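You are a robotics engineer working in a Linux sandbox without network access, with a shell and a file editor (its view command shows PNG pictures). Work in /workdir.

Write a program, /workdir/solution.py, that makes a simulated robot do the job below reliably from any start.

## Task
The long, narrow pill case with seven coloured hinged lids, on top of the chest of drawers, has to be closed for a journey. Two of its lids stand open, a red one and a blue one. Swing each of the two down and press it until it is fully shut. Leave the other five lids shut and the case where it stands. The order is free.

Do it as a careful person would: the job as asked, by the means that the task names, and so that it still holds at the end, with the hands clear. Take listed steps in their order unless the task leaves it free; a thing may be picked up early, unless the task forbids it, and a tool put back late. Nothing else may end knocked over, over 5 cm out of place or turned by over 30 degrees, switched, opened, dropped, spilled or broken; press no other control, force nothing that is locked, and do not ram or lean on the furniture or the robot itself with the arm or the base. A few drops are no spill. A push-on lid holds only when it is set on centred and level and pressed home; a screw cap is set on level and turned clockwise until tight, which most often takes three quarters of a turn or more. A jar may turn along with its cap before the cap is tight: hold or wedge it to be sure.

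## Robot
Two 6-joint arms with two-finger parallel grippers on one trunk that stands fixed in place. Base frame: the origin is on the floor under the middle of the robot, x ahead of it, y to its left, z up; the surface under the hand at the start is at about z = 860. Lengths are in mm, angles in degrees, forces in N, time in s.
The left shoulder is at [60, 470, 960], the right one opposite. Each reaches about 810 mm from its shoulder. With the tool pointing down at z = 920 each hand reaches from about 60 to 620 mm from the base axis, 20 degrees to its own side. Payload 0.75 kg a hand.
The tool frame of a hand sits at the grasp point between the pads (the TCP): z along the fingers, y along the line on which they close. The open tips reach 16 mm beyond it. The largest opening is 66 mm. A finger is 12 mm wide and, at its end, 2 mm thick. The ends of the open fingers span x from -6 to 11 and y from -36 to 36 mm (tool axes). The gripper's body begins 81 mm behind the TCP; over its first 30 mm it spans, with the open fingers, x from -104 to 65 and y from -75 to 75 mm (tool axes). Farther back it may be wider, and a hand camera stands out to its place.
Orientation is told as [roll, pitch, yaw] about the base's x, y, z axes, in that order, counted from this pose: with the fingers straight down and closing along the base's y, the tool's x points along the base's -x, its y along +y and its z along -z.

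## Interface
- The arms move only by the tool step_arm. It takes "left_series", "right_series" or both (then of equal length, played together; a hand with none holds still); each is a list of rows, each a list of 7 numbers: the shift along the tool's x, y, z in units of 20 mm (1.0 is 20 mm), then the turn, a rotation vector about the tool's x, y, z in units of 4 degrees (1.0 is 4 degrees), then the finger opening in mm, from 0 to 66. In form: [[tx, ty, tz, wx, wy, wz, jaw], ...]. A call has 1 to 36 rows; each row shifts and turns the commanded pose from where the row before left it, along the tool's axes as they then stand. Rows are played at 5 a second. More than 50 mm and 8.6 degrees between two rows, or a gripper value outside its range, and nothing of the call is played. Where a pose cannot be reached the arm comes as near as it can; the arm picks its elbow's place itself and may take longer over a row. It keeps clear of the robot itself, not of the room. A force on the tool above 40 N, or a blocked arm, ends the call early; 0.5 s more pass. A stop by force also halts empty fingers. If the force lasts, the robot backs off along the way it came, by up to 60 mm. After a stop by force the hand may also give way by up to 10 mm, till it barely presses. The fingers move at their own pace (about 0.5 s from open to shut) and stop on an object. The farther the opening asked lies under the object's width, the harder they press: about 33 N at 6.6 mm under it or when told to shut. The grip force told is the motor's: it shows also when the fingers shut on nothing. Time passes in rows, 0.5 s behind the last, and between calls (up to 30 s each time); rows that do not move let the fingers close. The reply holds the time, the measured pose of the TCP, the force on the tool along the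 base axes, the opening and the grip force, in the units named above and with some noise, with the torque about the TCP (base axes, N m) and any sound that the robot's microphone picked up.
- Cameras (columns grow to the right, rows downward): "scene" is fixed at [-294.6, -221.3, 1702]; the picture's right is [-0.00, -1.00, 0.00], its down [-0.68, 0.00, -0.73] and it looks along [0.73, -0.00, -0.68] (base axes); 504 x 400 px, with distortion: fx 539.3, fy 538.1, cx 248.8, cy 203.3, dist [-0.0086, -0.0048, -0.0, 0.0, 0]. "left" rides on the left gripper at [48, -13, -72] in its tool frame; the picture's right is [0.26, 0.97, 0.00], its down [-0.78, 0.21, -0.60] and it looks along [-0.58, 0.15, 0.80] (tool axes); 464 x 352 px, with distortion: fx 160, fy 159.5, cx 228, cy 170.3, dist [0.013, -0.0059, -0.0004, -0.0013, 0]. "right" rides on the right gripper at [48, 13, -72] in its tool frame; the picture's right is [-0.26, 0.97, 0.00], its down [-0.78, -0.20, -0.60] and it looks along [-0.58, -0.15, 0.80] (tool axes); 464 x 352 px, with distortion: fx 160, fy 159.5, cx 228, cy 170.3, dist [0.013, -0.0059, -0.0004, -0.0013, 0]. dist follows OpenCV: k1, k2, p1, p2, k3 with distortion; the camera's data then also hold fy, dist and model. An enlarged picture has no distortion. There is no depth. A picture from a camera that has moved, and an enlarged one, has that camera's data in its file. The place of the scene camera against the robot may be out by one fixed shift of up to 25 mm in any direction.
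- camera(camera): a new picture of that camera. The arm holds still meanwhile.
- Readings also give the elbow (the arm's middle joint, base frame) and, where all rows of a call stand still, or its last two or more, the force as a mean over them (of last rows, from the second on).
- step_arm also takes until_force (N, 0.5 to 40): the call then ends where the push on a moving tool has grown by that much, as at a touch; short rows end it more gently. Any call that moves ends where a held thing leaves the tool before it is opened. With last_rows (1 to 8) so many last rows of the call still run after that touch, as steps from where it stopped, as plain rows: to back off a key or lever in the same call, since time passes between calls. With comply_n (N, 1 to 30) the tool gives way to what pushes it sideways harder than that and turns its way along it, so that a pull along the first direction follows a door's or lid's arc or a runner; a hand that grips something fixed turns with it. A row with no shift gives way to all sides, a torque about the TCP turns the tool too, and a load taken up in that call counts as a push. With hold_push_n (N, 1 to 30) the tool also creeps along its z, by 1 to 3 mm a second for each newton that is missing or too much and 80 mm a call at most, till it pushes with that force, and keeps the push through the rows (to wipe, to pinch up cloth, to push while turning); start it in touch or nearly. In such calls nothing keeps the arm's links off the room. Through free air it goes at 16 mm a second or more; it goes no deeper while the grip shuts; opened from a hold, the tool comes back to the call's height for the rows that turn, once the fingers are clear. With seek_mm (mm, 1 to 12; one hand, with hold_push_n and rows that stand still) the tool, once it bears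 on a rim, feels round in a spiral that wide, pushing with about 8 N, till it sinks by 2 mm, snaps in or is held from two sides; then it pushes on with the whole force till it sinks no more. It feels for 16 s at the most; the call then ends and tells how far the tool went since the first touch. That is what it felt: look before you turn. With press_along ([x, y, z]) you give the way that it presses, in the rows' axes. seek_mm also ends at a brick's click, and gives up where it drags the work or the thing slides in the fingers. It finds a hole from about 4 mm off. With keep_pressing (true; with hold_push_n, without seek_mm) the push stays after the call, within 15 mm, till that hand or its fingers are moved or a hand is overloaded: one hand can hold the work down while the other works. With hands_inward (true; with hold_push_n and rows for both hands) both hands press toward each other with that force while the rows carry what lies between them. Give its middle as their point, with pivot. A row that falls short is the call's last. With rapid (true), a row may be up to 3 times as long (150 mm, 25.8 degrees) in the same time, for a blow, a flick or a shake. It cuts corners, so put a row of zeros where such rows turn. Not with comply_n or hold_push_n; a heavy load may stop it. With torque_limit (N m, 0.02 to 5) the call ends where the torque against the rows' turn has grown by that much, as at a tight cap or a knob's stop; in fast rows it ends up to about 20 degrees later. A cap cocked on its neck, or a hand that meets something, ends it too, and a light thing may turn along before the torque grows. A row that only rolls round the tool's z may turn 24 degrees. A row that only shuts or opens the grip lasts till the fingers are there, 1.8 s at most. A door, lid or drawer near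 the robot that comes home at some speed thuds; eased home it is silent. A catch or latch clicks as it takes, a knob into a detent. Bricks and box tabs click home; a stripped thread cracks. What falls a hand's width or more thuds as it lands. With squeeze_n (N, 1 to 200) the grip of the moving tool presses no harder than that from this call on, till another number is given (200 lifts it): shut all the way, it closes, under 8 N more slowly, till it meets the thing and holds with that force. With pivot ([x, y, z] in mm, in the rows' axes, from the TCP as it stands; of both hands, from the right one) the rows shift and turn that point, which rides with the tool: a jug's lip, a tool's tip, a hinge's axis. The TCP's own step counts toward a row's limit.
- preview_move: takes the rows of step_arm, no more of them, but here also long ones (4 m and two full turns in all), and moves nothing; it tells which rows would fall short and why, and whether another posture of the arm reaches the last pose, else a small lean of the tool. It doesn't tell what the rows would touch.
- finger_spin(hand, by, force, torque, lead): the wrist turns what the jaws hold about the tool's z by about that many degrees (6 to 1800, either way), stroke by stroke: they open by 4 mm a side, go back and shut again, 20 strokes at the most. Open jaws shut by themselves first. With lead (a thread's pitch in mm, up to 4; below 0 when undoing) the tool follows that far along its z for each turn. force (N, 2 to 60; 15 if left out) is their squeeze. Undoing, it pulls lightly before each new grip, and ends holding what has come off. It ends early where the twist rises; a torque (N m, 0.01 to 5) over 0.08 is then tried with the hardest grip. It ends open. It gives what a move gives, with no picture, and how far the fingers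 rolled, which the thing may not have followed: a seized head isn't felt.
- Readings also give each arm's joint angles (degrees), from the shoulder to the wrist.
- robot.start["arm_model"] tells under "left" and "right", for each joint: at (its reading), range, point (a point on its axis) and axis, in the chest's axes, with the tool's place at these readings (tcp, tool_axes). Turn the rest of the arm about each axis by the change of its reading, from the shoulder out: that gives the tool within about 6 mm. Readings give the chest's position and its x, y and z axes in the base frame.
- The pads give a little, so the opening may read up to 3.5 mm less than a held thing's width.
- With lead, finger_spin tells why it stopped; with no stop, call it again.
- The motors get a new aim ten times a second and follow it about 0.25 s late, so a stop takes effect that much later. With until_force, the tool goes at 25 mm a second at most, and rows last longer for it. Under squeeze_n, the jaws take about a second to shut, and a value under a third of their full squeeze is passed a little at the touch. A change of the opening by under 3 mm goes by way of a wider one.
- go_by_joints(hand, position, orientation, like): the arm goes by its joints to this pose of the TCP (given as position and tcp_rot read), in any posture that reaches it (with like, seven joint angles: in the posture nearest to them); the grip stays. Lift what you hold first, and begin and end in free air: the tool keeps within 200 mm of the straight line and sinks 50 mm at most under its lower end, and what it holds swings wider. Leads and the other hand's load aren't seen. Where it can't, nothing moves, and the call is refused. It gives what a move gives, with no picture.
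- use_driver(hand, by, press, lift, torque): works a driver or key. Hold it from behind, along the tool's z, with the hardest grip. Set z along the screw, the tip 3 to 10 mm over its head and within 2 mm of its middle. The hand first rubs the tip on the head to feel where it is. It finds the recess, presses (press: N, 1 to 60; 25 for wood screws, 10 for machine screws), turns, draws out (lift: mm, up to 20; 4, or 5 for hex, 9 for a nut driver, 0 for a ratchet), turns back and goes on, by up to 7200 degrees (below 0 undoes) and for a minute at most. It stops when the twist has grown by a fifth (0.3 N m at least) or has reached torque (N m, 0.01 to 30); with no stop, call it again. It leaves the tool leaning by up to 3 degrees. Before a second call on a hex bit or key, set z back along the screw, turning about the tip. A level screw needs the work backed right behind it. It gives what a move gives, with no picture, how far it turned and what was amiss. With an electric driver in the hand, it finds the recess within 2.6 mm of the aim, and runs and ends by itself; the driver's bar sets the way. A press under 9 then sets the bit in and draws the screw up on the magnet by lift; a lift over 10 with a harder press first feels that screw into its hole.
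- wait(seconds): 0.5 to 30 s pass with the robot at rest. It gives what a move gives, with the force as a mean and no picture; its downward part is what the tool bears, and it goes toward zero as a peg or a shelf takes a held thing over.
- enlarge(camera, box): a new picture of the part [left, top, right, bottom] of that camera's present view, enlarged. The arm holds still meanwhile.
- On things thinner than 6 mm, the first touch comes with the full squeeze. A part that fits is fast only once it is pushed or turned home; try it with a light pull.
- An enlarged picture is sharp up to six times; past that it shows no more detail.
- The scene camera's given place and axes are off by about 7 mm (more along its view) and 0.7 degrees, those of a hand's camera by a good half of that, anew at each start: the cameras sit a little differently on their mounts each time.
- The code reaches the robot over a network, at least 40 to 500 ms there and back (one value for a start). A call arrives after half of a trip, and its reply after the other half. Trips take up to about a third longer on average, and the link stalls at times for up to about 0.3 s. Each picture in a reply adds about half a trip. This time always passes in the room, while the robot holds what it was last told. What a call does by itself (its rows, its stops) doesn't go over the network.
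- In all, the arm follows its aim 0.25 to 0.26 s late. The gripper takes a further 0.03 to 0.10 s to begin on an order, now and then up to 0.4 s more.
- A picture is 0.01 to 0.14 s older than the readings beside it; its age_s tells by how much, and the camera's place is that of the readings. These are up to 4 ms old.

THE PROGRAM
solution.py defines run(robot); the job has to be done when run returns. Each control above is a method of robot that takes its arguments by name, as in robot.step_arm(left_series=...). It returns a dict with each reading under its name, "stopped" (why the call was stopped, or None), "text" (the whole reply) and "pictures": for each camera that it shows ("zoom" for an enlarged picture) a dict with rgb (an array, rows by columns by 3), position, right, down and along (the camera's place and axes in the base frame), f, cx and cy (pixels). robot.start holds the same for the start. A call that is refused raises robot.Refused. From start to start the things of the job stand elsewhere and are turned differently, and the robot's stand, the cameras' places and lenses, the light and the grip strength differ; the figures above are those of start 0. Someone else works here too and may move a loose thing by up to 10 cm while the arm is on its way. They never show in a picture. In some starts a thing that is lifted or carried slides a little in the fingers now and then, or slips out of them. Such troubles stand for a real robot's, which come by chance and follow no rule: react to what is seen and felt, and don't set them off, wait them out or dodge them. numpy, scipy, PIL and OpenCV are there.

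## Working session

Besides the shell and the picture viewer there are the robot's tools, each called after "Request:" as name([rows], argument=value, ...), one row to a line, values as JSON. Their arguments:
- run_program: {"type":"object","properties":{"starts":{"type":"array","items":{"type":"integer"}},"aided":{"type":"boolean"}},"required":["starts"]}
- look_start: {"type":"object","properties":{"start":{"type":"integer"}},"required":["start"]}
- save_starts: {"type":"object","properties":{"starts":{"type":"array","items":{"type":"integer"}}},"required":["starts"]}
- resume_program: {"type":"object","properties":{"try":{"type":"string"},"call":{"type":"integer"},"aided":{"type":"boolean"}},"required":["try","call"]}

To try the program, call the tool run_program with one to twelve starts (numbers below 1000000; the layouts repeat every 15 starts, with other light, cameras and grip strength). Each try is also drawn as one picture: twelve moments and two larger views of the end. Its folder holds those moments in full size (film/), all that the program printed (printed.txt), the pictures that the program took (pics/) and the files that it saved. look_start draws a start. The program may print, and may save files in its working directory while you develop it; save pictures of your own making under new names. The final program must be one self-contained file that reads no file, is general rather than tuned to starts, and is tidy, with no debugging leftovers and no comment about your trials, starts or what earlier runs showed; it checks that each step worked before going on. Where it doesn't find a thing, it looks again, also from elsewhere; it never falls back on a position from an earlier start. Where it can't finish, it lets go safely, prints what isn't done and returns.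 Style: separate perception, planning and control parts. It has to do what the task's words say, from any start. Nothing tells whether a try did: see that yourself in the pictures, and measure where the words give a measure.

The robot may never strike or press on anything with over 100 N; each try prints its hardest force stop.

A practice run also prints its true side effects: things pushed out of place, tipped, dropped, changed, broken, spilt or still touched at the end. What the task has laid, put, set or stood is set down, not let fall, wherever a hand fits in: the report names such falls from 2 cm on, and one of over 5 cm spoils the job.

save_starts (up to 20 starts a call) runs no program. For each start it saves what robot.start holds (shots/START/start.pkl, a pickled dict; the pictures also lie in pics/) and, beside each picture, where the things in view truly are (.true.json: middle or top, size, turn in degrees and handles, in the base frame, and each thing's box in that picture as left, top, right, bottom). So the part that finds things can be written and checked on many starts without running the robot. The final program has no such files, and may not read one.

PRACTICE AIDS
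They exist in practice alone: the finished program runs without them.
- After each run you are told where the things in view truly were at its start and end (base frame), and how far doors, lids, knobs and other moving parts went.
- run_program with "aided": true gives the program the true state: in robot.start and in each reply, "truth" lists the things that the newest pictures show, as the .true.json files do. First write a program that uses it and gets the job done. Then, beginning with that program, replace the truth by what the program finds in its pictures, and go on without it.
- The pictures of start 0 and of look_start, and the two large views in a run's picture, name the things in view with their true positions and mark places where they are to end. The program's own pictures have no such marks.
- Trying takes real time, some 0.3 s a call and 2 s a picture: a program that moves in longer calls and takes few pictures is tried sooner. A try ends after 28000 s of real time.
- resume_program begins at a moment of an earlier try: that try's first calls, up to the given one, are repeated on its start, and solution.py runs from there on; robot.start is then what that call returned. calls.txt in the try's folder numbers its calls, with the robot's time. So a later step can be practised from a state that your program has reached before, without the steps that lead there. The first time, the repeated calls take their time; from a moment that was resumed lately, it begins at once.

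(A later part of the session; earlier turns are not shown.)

Request:
run_program(starts=[59,74,61,62,64,66,72,78])

```text
start 59: the program ran to its end; ended at 201 s after 113 calls; force stops 0; side effects: none; picture: runs/015_start59/film.png
truly, at the start (base frame, mm): Monday lid middle [425.0, -94.0, 904.0], turned to 110.0 degrees (shut 0.0, open 125.0); Friday lid middle [454.0, -194.0, 904.0], turned to 110.0 degrees (shut 0.0, open 125.0); mug middle [410.0, 30.0, 907.0], turned -70.0 degrees; teacup middle [390.0, -380.0, 891.0], turned -110.0 degrees; lid middle [570.0, -360.0, 1070.0], turned -90.0 degrees; Monday tablet middle [397.0, -102.0, 866.0], turned -65.0 degrees; Sunday lid middle [440.0, -252.0, 884.0], turned to -0.0 degrees (shut 0.0, open 125.0); Tuesday lid middle [403.0, -127.0, 884.0], turned to -0.0 degrees (shut 0.0, open 125.0); Saturday lid middle [433.0, -227.0, 884.0], turned to -0.0 degrees (shut 0.0, open 125.0); Wednesday lid middle [411.0, -152.0, 884.0], turned to -0.0 degrees (shut 0.0, open 125.0); Thursday lid middle [418.0, -177.0, 884.0], turned to -0.0 degrees (shut 0.0, open 125.0); Friday tablet middle [426.0, -202.0, 866.0], turned -65.0 degrees; water bottle middle [570.0, -360.0, 966.0], turned -90.0 degrees; pill box middle [419.0, -177.0, 871.0], turned -73.0 degrees; teaspoon middle [350.0, 200.0, 867.0], turned 100.0 degrees; milk jug middle [440.0, -530.0, 910.0], turned -170.0 degrees
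truly, at the end (base frame, mm): Monday lid middle [396.0, -103.0, 884.0], turned to -0.0 degrees (shut 0.0, open 125.0); Friday lid middle [425.0, -202.0, 884.0], turned to -0.0 degrees (shut 0.0, open 125.0); teacup middle [390.0, -380.0, 891.0], turned -110.0 degrees; kettle lid middle [541.0, 295.0, 1075.0], turned to -0.0 degrees (shut 0.0, open 82.0); milk jug middle [440.0, -530.0, 910.0], turned -170.0 degrees; lid middle [570.0, -360.0, 1070.0], turned -90.0 degrees; teaspoon middle [350.0, 200.0, 867.0], turned 100.0 degrees; kettle switch middle [443.0, 243.0, 898.0], turned to 0.0 degrees (shut 0.0, open 14.0); Sunday lid middle [440.0, -252.0, 884.0], turned to -0.0 degrees (shut 0.0, open 125.0); Saturday lid middle [433.0, -227.0, 884.0], turned to -0.0 degrees (shut 0.0, open 125.0); water bottle middle [570.0, -360.0, 966.0], turned -90.0 degrees; kettle middle [540.0, 267.0, 974.0], turned -90.0 degrees; Thursday lid middle [418.0, -177.0, 884.0], turned to -0.0 degrees (shut 0.0, open 125.0); pill box middle [419.0, -177.0, 871.0], turned -73.0 degrees; Wednesday lid middle [410.0, -152.0, 884.0], turned to -0.0 degrees (shut 0.0, open 125.0); kettle base middle [540.0, 298.0, 871.0], turned -90.0 degrees
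truly, parts that move: Monday lid turns from 0 (shut) to 125 (open) degrees: 110 at the start, -0 to 110 on the way, -0 at the end; Friday lid turns from 0 (shut) to 125 (open) degrees: 110 at the start, -0 to 110.1 on the way, -0 at the end; Sunday lid turns from 0 (shut) to 125 (open) degrees: -0 at the start, -0 to -0 on the way, -0 at the end; Tuesday lid turns from 0 (shut) to 125 (open) degrees: -0 at the start, -0 to -0 on the way, -0 at the end; Saturday lid turns from 0 (shut) to 125 (open) degrees: -0 at the start, -0 to -0 on the way, -0 at the end; Wednesday lid turns from 0 (shut) to 125 (open) degrees: -0 at the start, -0 to -0 on the way, -0 at the end; Thursday lid turns from 0 (shut) to 125 (open) degrees: -0 at the start, -0 to -0 on the way, -0 at the end; kettle lid turns from 0 (shut) to 82 (open) degrees: -0 at the start, -0 to -0 on the way, -0 at the end
Done: the red and the blue lid are shut.

start 74: the program ran to its end; ended at 251 s after 113 calls; force stops 0; side effects: none; picture: runs/015_start74/film.png
truly, at the start (base frame, mm): Monday lid middle [425.0, -94.0, 904.0], turned to 110.0 degrees (shut 0.0, open 125.0); Friday lid middle [454.0, -194.0, 904.0], turned to 110.0 degrees (shut 0.0, open 125.0); mug middle [410.0, 30.0, 907.0], turned -70.0 degrees; Monday tablet middle [397.0, -102.0, 866.0], turned -65.0 degrees; Tuesday lid middle [403.0, -127.0, 884.0], turned to -0.0 degrees (shut 0.0, open 125.0); teaspoon middle [350.0, 200.0, 867.0], turned 100.0 degrees; Wednesday lid middle [411.0, -152.0, 884.0], turned to -0.0 degrees (shut 0.0, open 125.0); Thursday lid middle [418.0, -177.0, 884.0], turned to -0.0 degrees (shut 0.0, open 125.0); kettle switch middle [443.0, 243.0, 898.0], turned to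 0.0 degrees (shut 0.0, open 14.0); Saturday lid middle [433.0, -227.0, 884.0], turned to -0.0 degrees (shut 0.0, open 125.0); pill box middle [419.0, -177.0, 871.0], turned -73.0 degrees; Sunday lid middle [440.0, -252.0, 884.0], turned to -0.0 degrees (shut 0.0, open 125.0); Friday tablet middle [426.0, -202.0, 866.0], turned -65.0 degrees; teacup middle [390.0, -380.0, 891.0], turned -110.0 degrees; mug middle [580.0, -20.0, 907.0], turned -120.0 degrees; lid middle [570.0, -360.0, 1070.0], turned -90.0 degrees
truly, at the end (base frame, mm): Monday lid middle [395.0, -102.0, 884.0], turned to -0.0 degrees (shut 0.0, open 125.0); Friday lid middle [425.0, -201.0, 884.0], turned to -0.0 degrees (shut 0.0, open 125.0); teacup middle [390.0, -380.0, 891.0], turned -110.0 degrees; milk jug middle [440.0, -530.0, 910.0], turned -170.0 degrees; lid middle [570.0, -360.0, 1070.0], turned -90.0 degrees; teaspoon middle [350.0, 200.0, 867.0], turned 100.0 degrees; kettle switch middle [443.0, 243.0, 898.0], turned to 0.0 degrees (shut 0.0, open 14.0); Sunday lid middle [440.0, -251.0, 884.0], turned to -0.0 degrees (shut 0.0, open 125.0); Saturday lid middle [433.0, -226.0, 884.0], turned to -0.0 degrees (shut 0.0, open 125.0); water bottle middle [570.0, -360.0, 966.0], turned -90.0 degrees; kettle middle [540.0, 267.0, 974.0], turned -90.0 degrees; Thursday lid middle [418.0, -177.0, 884.0], turned to -0.0 degrees (shut 0.0, open 125.0); pill box middle [419.0, -176.0, 871.0], turned -73.0 degrees; Wednesday lid middle [410.0, -152.0, 884.0], turned to -0.0 degrees (shut 0.0, open 125.0); kettle base middle [540.0, 298.0, 871.0], turned -90.0 degrees; Tuesday lid middle [403.0, -127.0, 884.0], turned to -0.0 degrees (shut 0.0, open 125.0)
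truly, parts that move: Monday lid turns from 0 (shut) to 125 (open) degrees: 110 at the start, -0 to 110 on the way, -0 at the end; Friday lid turns from 0 (shut) to 125 (open) degrees: 110 at the start, -0 to 110.1 on the way, -0 at the end; Tuesday lid turns from 0 (shut) to 125 (open) degrees: -0 at the start, -0 to -0 on the way, -0 at the end; Wednesday lid turns from 0 (shut) to 125 (open) degrees: -0 at the start, -0 to -0 on the way, -0 at the end; Thursday lid turns from 0 (shut) to 125 (open) degrees: -0 at the start, -0 to -0 on the way, -0 at the end; kettle switch turns from 0 (shut) to 14 (open) degrees: 0 at the start, 0 to 0 on the way, 0 at the end; Saturday lid turns from 0 (shut) to 125 (open) degrees: -0 at the start, -0 to -0 on the way, -0 at the end; Sunday lid turns from 0 (shut) to 125 (open) degrees: -0 at the start, -0 to -0 on the way, -0 at the end
Done: the red and the blue lid are shut.

start 61: the program ran to its end; ended at 199 s after 111 calls; force stops 0; side effects: none; picture: runs/015_start61/film.png
truly, at the start (base frame, mm): Monday lid middle [397.0, -132.0, 904.0], turned to 110.0 degrees (shut 0.0, open 125.0); Friday lid middle [494.0, -170.0, 904.0], turned to 110.0 degrees (shut 0.0, open 125.0); mug middle [410.0, 80.0, 907.0], turned -70.0 degrees; Monday tablet middle [387.0, -159.0, 866.0], turned -13.0 degrees; Tuesday lid middle [410.0, -170.0, 884.0], turned to -0.0 degrees (shut 0.0, open 125.0); Wednesday lid middle [435.0, -179.0, 884.0], turned to -0.0 degrees (shut 0.0, open 125.0); mug middle [580.0, 30.0, 907.0], turned -120.0 degrees; Thursday lid middle [459.0, -189.0, 884.0], turned to -0.0 degrees (shut 0.0, open 125.0); pill box middle [459.0, -188.0, 871.0], turned -22.0 degrees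; teacup middle [390.0, -330.0, 891.0], turned -110.0 degrees; Friday tablet middle [483.0, -197.0, 866.0], turned -13.0 degrees; teaspoon middle [350.0, 250.0, 867.0], turned 100.0 degrees; lid middle [570.0, -310.0, 1070.0], turned -90.0 degrees; Saturday lid middle [507.0, -208.0, 884.0], turned to -0.0 degrees (shut 0.0, open 125.0); top chest drawer middle [445.0, 0.0, 731.0], slid to 0.0 (shut 0.0, open 343.0); kettle switch middle [443.0, 293.0, 898.0], turned to 0.0 degrees (shut 0.0, open 14.0)
truly, at the end (base frame, mm): Monday lid middle [386.0, -160.0, 884.0], turned to -0.0 degrees (shut 0.0, open 125.0); Friday lid middle [483.0, -199.0, 884.0], turned to -0.0 degrees (shut 0.0, open 125.0); kettle lid middle [540.0, 345.0, 1075.0], turned to -0.0 degrees (shut 0.0, open 82.0); teacup middle [390.0, -330.0, 891.0], turned -110.0 degrees; milk jug middle [440.0, -480.0, 910.0], turned -170.0 degrees; teaspoon middle [350.0, 250.0, 867.0], turned 100.0 degrees; kettle switch middle [443.0, 293.0, 898.0], turned to 0.0 degrees (shut 0.0, open 14.0); lid middle [570.0, -310.0, 1070.0], turned -90.0 degrees; kettle middle [540.0, 317.0, 974.0], turned -90.0 degrees; water bottle middle [570.0, -310.0, 966.0], turned -90.0 degrees; Tuesday lid middle [410.0, -170.0, 884.0], turned to -0.0 degrees (shut 0.0, open 125.0); Wednesday lid middle [434.0, -179.0, 884.0], turned to -0.0 degrees (shut 0.0, open 125.0); kettle base middle [540.0, 348.0, 871.0], turned -90.0 degrees; Thursday lid middle [459.0, -189.0, 884.0], turned to -0.0 degrees (shut 0.0, open 125.0); pill box middle [459.0, -188.0, 871.0], turned -22.0 degrees; Saturday lid middle [507.0, -208.0, 884.0], turned to -0.0 degrees (shut 0.0, open 125.0)
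truly, parts that move: Monday lid turns from 0 (shut) to 125 (open) degrees: 110 at the start, -0 to 110 on the way, -0 at the end; Friday lid turns from 0 (shut) to 125 (open) degrees: 110 at the start, -0 to 110.1 on the way, -0 at the end; Tuesday lid turns from 0 (shut) to 125 (open) degrees: -0 at the start, -0 to -0 on the way, -0 at the end; Wednesday lid turns from 0 (shut) to 125 (open) degrees: -0 at the start, -0 to -0 on the way, -0 at the end; Thursday lid turns from 0 (shut) to 125 (open) degrees: -0 at the start, -0 to -0 on the way, -0 at the end; Saturday lid turns from 0 (shut) to 125 (open) degrees: -0 at the start, -0 to -0 on the way, -0 at the end; top chest drawer slides from 0 (shut) to 343 (open) mm: 0 at the start, 0 to 0 on the way, 0 at the end; kettle switch turns from 0 (shut) to 14 (open) degrees: 0 at the start, 0 to 0 on the way, 0 at the end
Done: the red and the blue lid are shut.

start 62: the program ran to its end; ended at 255 s after 110 calls; force stops 0; side effects: none; picture: runs/015_start62/film.png
truly, at the start (base frame, mm): Monday lid middle [407.0, -180.0, 904.0], turned to 110.0 degrees (shut 0.0, open 125.0); Friday lid middle [385.0, -79.0, 904.0], turned to 110.0 degrees (shut 0.0, open 125.0); Sunday lid middle [403.0, -22.0, 884.0], turned to -0.0 degrees (shut 0.0, open 125.0); mug middle [410.0, 130.0, 907.0], turned -70.0 degrees; Saturday lid middle [409.0, -47.0, 884.0], turned to -0.0 degrees (shut 0.0, open 125.0); teacup middle [390.0, -280.0, 891.0], turned -110.0 degrees; Friday tablet middle [413.0, -73.0, 866.0], turned 111.0 degrees; Thursday lid middle [420.0, -98.0, 884.0], turned to -0.0 degrees (shut 0.0, open 125.0); pill box middle [419.0, -98.0, 871.0], turned 102.0 degrees; lid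 middle [570.0, -260.0, 1070.0], turned -90.0 degrees; Tuesday lid middle [431.0, -149.0, 884.0], turned to -0.0 degrees (shut 0.0, open 125.0); Wednesday lid middle [426.0, -123.0, 884.0], turned to -0.0 degrees (shut 0.0, open 125.0); Monday tablet middle [436.0, -174.0, 866.0], turned 111.0 degrees; water bottle middle [570.0, -260.0, 966.0], turned -90.0 degrees; milk jug middle [440.0, -430.0, 910.0], turned -170.0 degrees; mug middle [580.0, 80.0, 907.0], turned -120.0 degrees
truly, at the end (base frame, mm): Monday lid middle [437.0, -174.0, 884.0], turned to -0.0 degrees (shut 0.0, open 125.0); Friday lid middle [415.0, -72.0, 884.0], turned to -0.0 degrees (shut 0.0, open 125.0); kettle lid middle [541.0, 395.0, 1075.0], turned to -0.0 degrees (shut 0.0, open 82.0); milk jug middle [440.0, -430.0, 910.0], turned -170.0 degrees; teaspoon middle [350.0, 300.0, 867.0], turned 100.0 degrees; kettle switch middle [443.0, 343.0, 898.0], turned to 0.0 degrees (shut 0.0, open 14.0); teacup middle [390.0, -280.0, 891.0], turned -110.0 degrees; kettle middle [540.0, 367.0, 974.0], turned -90.0 degrees; lid middle [570.0, -260.0, 1070.0], turned -90.0 degrees; kettle base middle [540.0, 398.0, 871.0], turned -90.0 degrees; mug middle [410.0, 130.0, 907.0], turned -70.0 degrees; water bottle middle [570.0, -260.0, 966.0], turned -90.0 degrees; Tuesday lid middle [432.0, -148.0, 884.0], turned to -0.0 degrees (shut 0.0, open 125.0); Wednesday lid middle [426.0, -123.0, 884.0], turned to -0.0 degrees (shut 0.0, open 125.0); jar candle middle [630.0, -410.0, 905.0], turned -100.0 degrees
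truly, parts that move: Monday lid turns from 0 (shut) to 125 (open) degrees: 110 at the start, -0 to 110 on the way, -0 at the end; Friday lid turns from 0 (shut) to 125 (open) degrees: 110 at the start, -0 to 110.1 on the way, -0 at the end; Sunday lid turns from 0 (shut) to 125 (open) degrees: -0 at the start, -0 to -0 on the way, -0 at the end; Saturday lid turns from 0 (shut) to 125 (open) degrees: -0 at the start, -0 to -0 on the way, -0 at the end; Thursday lid turns from 0 (shut) to 125 (open) degrees: -0 at the start, -0 to -0 on the way, -0 at the end; Tuesday lid turns from 0 (shut) to 125 (open) degrees: -0 at the start, -0 to -0 on the way, -0 at the end; Wednesday lid turns from 0 (shut) to 125 (open) degrees: -0 at the start, -0 to -0 on the way, -0 at the end; kettle lid turns from 0 (shut) to 82 (open) degrees: -0 at the start, -0 to -0 on the way, -0 at the end
Done: the red and the blue lid are shut.

start 64: the program ran to its end; ended at 194 s after 111 calls; force stops 0; side effects: none; picture: runs/015_start64/film.png
truly, at the start (base frame, mm): Monday lid middle [503.0, -207.0, 904.0], turned to 110.0 degrees (shut 0.0, open 125.0); Friday lid middle [415.0, -151.0, 904.0], turned to 110.0 degrees (shut 0.0, open 125.0); mug middle [410.0, 80.0, 907.0], turned -70.0 degrees; lid middle [570.0, -310.0, 1070.0], turned -90.0 degrees; teacup middle [390.0, -330.0, 891.0], turned -110.0 degrees; Sunday lid middle [388.0, -97.0, 884.0], turned to -0.0 degrees (shut 0.0, open 125.0); water bottle middle [570.0, -310.0, 966.0], turned -90.0 degrees; Saturday lid middle [410.0, -111.0, 884.0], turned to -0.0 degrees (shut 0.0, open 125.0); milk jug middle [440.0, -480.0, 910.0], turned -170.0 degrees; Friday tablet middle [431.0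, -126.0, 866.0], turned 156.0 degrees; Thursday lid middle [454.0, -139.0, 884.0], turned to -0.0 degrees (shut 0.0, open 125.0); pill box middle [453.0, -140.0, 871.0], turned 147.0 degrees; mug middle [580.0, 30.0, 907.0], turned -120.0 degrees; Wednesday lid middle [475.0, -153.0, 884.0], turned to -0.0 degrees (shut 0.0, open 125.0); Tuesday lid middle [497.0, -167.0, 884.0], turned to -0.0 degrees (shut 0.0, open 125.0); Monday tablet middle [519.0, -182.0, 866.0], turned 156.0 degrees
truly, at the end (base frame, mm): Monday lid middle [519.0, -181.0, 884.0], turned to -0.0 degrees (shut 0.0, open 125.0); Friday lid middle [432.0, -125.0, 884.0], turned to -0.0 degrees (shut 0.0, open 125.0); kettle lid middle [541.0, 345.0, 1075.0], turned to -0.0 degrees (shut 0.0, open 82.0); teacup middle [390.0, -330.0, 891.0], turned -110.0 degrees; milk jug middle [440.0, -480.0, 910.0], turned -170.0 degrees; teaspoon middle [350.0, 250.0, 867.0], turned 100.0 degrees; kettle switch middle [443.0, 293.0, 898.0], turned to 0.0 degrees (shut 0.0, open 14.0); lid middle [570.0, -310.0, 1070.0], turned -90.0 degrees; kettle middle [540.0, 317.0, 974.0], turned -90.0 degrees; water bottle middle [570.0, -310.0, 966.0], turned -90.0 degrees; kettle base middle [540.0, 348.0, 871.0], turned -90.0 degrees; mug middle [410.0, 80.0, 907.0], turned -70.0 degrees; Thursday lid middle [453.0, -139.0, 884.0], turned to -0.0 degrees (shut 0.0, open 125.0); Wednesday lid middle [475.0, -153.0, 884.0], turned to -0.0 degrees (shut 0.0, open 125.0); Saturday lid middle [410.0, -111.0, 884.0], turned to -0.0 degrees (shut 0.0, open 125.0)
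truly, parts that move: Monday lid turns from 0 (shut) to 125 (open) degrees: 110 at the start, -0 to 110 on the way, -0 at the end; Friday lid turns from 0 (shut) to 125 (open) degrees: 110 at the start, -0 to 110.1 on the way, -0 at the end; Sunday lid turns from 0 (shut) to 125 (open) degrees: -0 at the start, -0 to -0 on the way, -0 at the end; Saturday lid turns from 0 (shut) to 125 (open) degrees: -0 at the start, -0 to -0 on the way, -0 at the end; Thursday lid turns from 0 (shut) to 125 (open) degrees: -0 at the start, -0 to -0 on the way, -0 at the end; Wednesday lid turns from 0 (shut) to 125 (open) degrees: -0 at the start, -0 to -0 on the way, -0 at the end; Tuesday lid turns from 0 (shut) to 125 (open) degrees: -0 at the start, -0 to -0 on the way, -0 at the end; kettle switch turns from 0 (shut) to 14 (open) degrees: 0 at the start, 0 to 0 on the way, 0 at the end
Done: the red and the blue lid are shut.

start 66: the program ran to its end; ended at 210 s after 110 calls; force stops 0; side effects: none; picture: runs/015_start66/film.png
truly, at the start (base frame, mm): Monday lid middle [521.0, -187.0, 904.0], turned to 110.0 degrees (shut 0.0, open 125.0); Friday lid middle [418.0, -196.0, 904.0], turned to 110.0 degrees (shut 0.0, open 125.0); mug middle [410.0, 130.0, 907.0], turned -70.0 degrees; Sunday lid middle [363.0, -171.0, 884.0], turned to -0.0 degrees (shut 0.0, open 125.0); Saturday lid middle [389.0, -169.0, 884.0], turned to -0.0 degrees (shut 0.0, open 125.0); lid middle [570.0, -260.0, 1070.0], turned -90.0 degrees; Thursday lid middle [441.0, -164.0, 884.0], turned to -0.0 degrees (shut 0.0, open 125.0); teacup middle [390.0, -280.0, 891.0], turned -110.0 degrees; Friday tablet middle [415.0, -167.0, 866.0], turned -167.0 degrees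; Wednesday lid middle [467.0, -162.0, 884.0], turned to -0.0 degrees (shut 0.0, open 125.0); pill box middle [441.0, -165.0, 871.0], turned -175.0 degrees; milk jug middle [440.0, -430.0, 910.0], turned -170.0 degrees; Tuesday lid middle [493.0, -160.0, 884.0], turned to -0.0 degrees (shut 0.0, open 125.0); mug middle [580.0, 80.0, 907.0], turned -120.0 degrees; water bottle middle [570.0, -260.0, 966.0], turned -90.0 degrees; lid middle [640.0, -100.0, 967.0], turned -90.0 degrees
truly, at the end (base frame, mm): Monday lid middle [517.0, -158.0, 884.0], turned to -0.0 degrees (shut 0.0, open 125.0); Friday lid middle [413.0, -167.0, 884.0], turned to -0.0 degrees (shut 0.0, open 125.0); kettle lid middle [541.0, 395.0, 1075.0], turned to -0.0 degrees (shut 0.0, open 82.0); milk jug middle [440.0, -430.0, 910.0], turned -170.0 degrees; teaspoon middle [350.0, 300.0, 867.0], turned 100.0 degrees; kettle switch middle [443.0, 343.0, 898.0], turned to 0.0 degrees (shut 0.0, open 14.0); teacup middle [390.0, -280.0, 891.0], turned -110.0 degrees; kettle middle [540.0, 367.0, 974.0], turned -90.0 degrees; lid middle [570.0, -260.0, 1070.0], turned -90.0 degrees; Sunday lid middle [361.0, -172.0, 884.0], turned to -0.0 degrees (shut 0.0, open 125.0); Saturday lid middle [387.0, -169.0, 884.0], turned to -0.0 degrees (shut 0.0, open 125.0); kettle base middle [540.0, 398.0, 871.0], turned -90.0 degrees; mug middle [410.0, 130.0, 907.0], turned -70.0 degrees; water bottle middle [570.0, -260.0, 966.0], turned -90.0 degrees; Thursday lid middle [439.0, -165.0, 884.0], turned to -0.0 degrees (shut 0.0, open 125.0); pill box middle [439.0, -166.0, 871.0], turned -175.0 degrees
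truly, parts that move: Monday lid turns from 0 (shut) to 125 (open) degrees: 110 at the start, -0 to 110 on the way, -0 at the end; Friday lid turns from 0 (shut) to 125 (open) degrees: 110 at the start, -0 to 110.1 on the way, -0 at the end; Sunday lid turns from 0 (shut) to 125 (open) degrees: -0 at the start, -0 to -0 on the way, -0 at the end; Saturday lid turns from 0 (shut) to 125 (open) degrees: -0 at the start, -0 to -0 on the way, -0 at the end; Thursday lid turns from 0 (shut) to 125 (open) degrees: -0 at the start, -0 to -0 on the way, -0 at the end; Wednesday lid turns from 0 (shut) to 125 (open) degrees: -0 at the start, -0 to -0 on the way, -0 at the end; Tuesday lid turns from 0 (shut) to 125 (open) degrees: -0 at the start, -0 to -0 on the way, -0 at the end; kettle lid turns from 0 (shut) to 82 (open) degrees: -0 at the start, -0 to -0 on the way, -0 at the end
Done: the red and the blue lid are shut.

start 72: the program ran to its end; ended at 190 s after 112 calls; force stops 0; side effects: none; picture: runs/015_start72/film.png
truly, at the start (base frame, mm): Monday lid middle [535.0, -79.0, 904.0], turned to 110.0 degrees (shut 0.0, open 125.0); Friday lid middle [573.0, -176.0, 904.0], turned to 110.0 degrees (shut 0.0, open 125.0); mug middle [410.0, 80.0, 907.0], turned -70.0 degrees; teacup middle [390.0, -330.0, 891.0], turned -110.0 degrees; lid middle [570.0, -310.0, 1070.0], turned -90.0 degrees; teaspoon middle [350.0, 250.0, 867.0], turned 100.0 degrees; water bottle middle [570.0, -310.0, 966.0], turned -90.0 degrees; mug middle [580.0, 30.0, 907.0], turned -120.0 degrees; Thursday lid middle [535.0, -162.0, 884.0], turned to -0.0 degrees (shut 0.0, open 125.0); Wednesday lid middle [526.0, -138.0, 884.0], turned to -0.0 degrees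 (shut 0.0, open 125.0); Saturday lid middle [554.0, -211.0, 884.0], turned to -0.0 degrees (shut 0.0, open 125.0); Tuesday lid middle [516.0, -114.0, 884.0], turned to -0.0 degrees (shut 0.0, open 125.0); Sunday lid middle [563.0, -235.0, 884.0], turned to -0.0 degrees (shut 0.0, open 125.0); pill box middle [536.0, -162.0, 871.0], turned -69.0 degrees; milk jug middle [440.0, -480.0, 910.0], turned -170.0 degrees; top chest drawer middle [445.0, 0.0, 731.0], slid to 0.0 (shut 0.0, open 343.0)
truly, at the end (base frame, mm): Monday lid middle [507.0, -90.0, 884.0], turned to -0.0 degrees (shut 0.0, open 125.0); Friday lid middle [544.0, -187.0, 884.0], turned to -0.0 degrees (shut 0.0, open 125.0); teacup middle [390.0, -330.0, 891.0], turned -110.0 degrees; milk jug middle [440.0, -480.0, 910.0], turned -170.0 degrees; teaspoon middle [350.0, 250.0, 867.0], turned 100.0 degrees; lid middle [570.0, -310.0, 1070.0], turned -90.0 degrees; kettle middle [540.0, 317.0, 974.0], turned -90.0 degrees; water bottle middle [570.0, -310.0, 966.0], turned -90.0 degrees; kettle base middle [540.0, 348.0, 871.0], turned -90.0 degrees; mug middle [410.0, 80.0, 907.0], turned -70.0 degrees; Sunday lid middle [563.0, -235.0, 884.0], turned to -0.0 degrees (shut 0.0, open 125.0)
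truly, parts that move: Monday lid turns from 0 (shut) to 125 (open) degrees: 110 at the start, -0 to 110 on the way, -0 at the end; Friday lid turns from 0 (shut) to 125 (open) degrees: 110 at the start, -0 to 110.1 on the way, -0 at the end; Thursday lid turns from 0 (shut) to 125 (open) degrees: -0 at the start, -0 to -0 on the way, -0 at the end; Wednesday lid turns from 0 (shut) to 125 (open) degrees: -0 at the start, -0 to -0 on the way, -0 at the end; Saturday lid turns from 0 (shut) to 125 (open) degrees: -0 at the start, -0 to -0 on the way, -0 at the end; Tuesday lid turns from 0 (shut) to 125 (open) degrees: -0 at the start, -0 to -0 on the way, -0 at the end; Sunday lid turns from 0 (shut) to 125 (open) degrees: -0 at the start, -0 to -0 on the way, -0 at the end; top chest drawer slides from 0 (shut) to 343 (open) mm: 0 at the start, 0 to 0 on the way, 0 at the end
Done: the red and the blue lid are shut.

start 78: the program ran to its end; ended at 192 s after 110 calls; force stops 0; side effects: none; picture: runs/015_start78/film.png
truly, at the start (base frame, mm): Monday lid middle [474.0, -15.0, 904.0], turned to 110.0 degrees (shut 0.0, open 125.0); Friday lid middle [574.0, -41.0, 904.0], turned to 110.0 degrees (shut 0.0, open 125.0); teacup middle [440.0, -280.0, 891.0], turned -110.0 degrees; mug middle [460.0, 130.0, 907.0], turned -70.0 degrees; lid middle [620.0, -260.0, 1070.0], turned -90.0 degrees; Monday tablet middle [466.0, -44.0, 866.0], turned -6.0 degrees; milk jug middle [490.0, -430.0, 910.0], turned -170.0 degrees; Tuesday lid middle [491.0, -51.0, 884.0], turned to -0.0 degrees (shut 0.0, open 125.0); water bottle middle [620.0, -260.0, 966.0], turned -90.0 degrees; Wednesday lid middle [517.0, -57.0, 884.0], turned to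 -0.0 degrees (shut 0.0, open 125.0); teaspoon middle [400.0, 300.0, 867.0], turned 100.0 degrees; Thursday lid middle [542.0, -64.0, 884.0], turned to -0.0 degrees (shut 0.0, open 125.0); pill box middle [542.0, -63.0, 871.0], turned -14.0 degrees; Friday tablet middle [567.0, -69.0, 866.0], turned -6.0 degrees; Saturday lid middle [592.0, -77.0, 884.0], turned to -0.0 degrees (shut 0.0, open 125.0); kettle switch middle [493.0, 343.0, 898.0], turned to 0.0 degrees (shut 0.0, open 14.0)
truly, at the end (base frame, mm): Monday lid middle [464.0, -45.0, 884.0], turned to -0.0 degrees (shut 0.0, open 125.0); Friday lid middle [565.0, -71.0, 884.0], turned to -0.0 degrees (shut 0.0, open 125.0); teaspoon middle [400.0, 300.0, 867.0], turned 100.0 degrees; kettle lid middle [590.0, 395.0, 1075.0], turned to -0.0 degrees (shut 0.0, open 82.0); milk jug middle [490.0, -430.0, 910.0], turned -170.0 degrees; kettle switch middle [493.0, 343.0, 898.0], turned to 0.0 degrees (shut 0.0, open 14.0); teacup middle [440.0, -280.0, 891.0], turned -110.0 degrees; kettle middle [590.0, 367.0, 974.0], turned -90.0 degrees; lid middle [620.0, -260.0, 1070.0], turned -90.0 degrees; mug middle [460.0, 130.0, 907.0], turned -70.0 degrees; kettle base middle [590.0, 398.0, 871.0], turned -90.0 degrees
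truly, parts that move: Monday lid turns from 0 (shut) to 125 (open) degrees: 110 at the start, -0 to 110 on the way, -0 at the end; Friday lid turns from 0 (shut) to 125 (open) degrees: 110 at the start, -0 to 110.1 on the way, -0 at the end; Tuesday lid turns from 0 (shut) to 125 (open) degrees: -0 at the start, -0 to -0 on the way, -0 at the end; Wednesday lid turns from 0 (shut) to 125 (open) degrees: -0 at the start, -0 to -0 on the way, -0 at the end; Thursday lid turns from 0 (shut) to 125 (open) degrees: -0 at the start, -0 to -0 on the way, -0 at the end; Saturday lid turns from 0 (shut) to 125 (open) degrees: -0 at the start, -0 to -0 on the way, -0 at the end; kettle switch turns from 0 (shut) to 14 (open) degrees: 0 at the start, 0 to 0 on the way, 0 at the end; Sunday lid turns from 0 (shut) to 125 (open) degrees: -0 at the start, -0 to -0 on the way, -0 at the end
Done: the red and the blue lid are shut.
```

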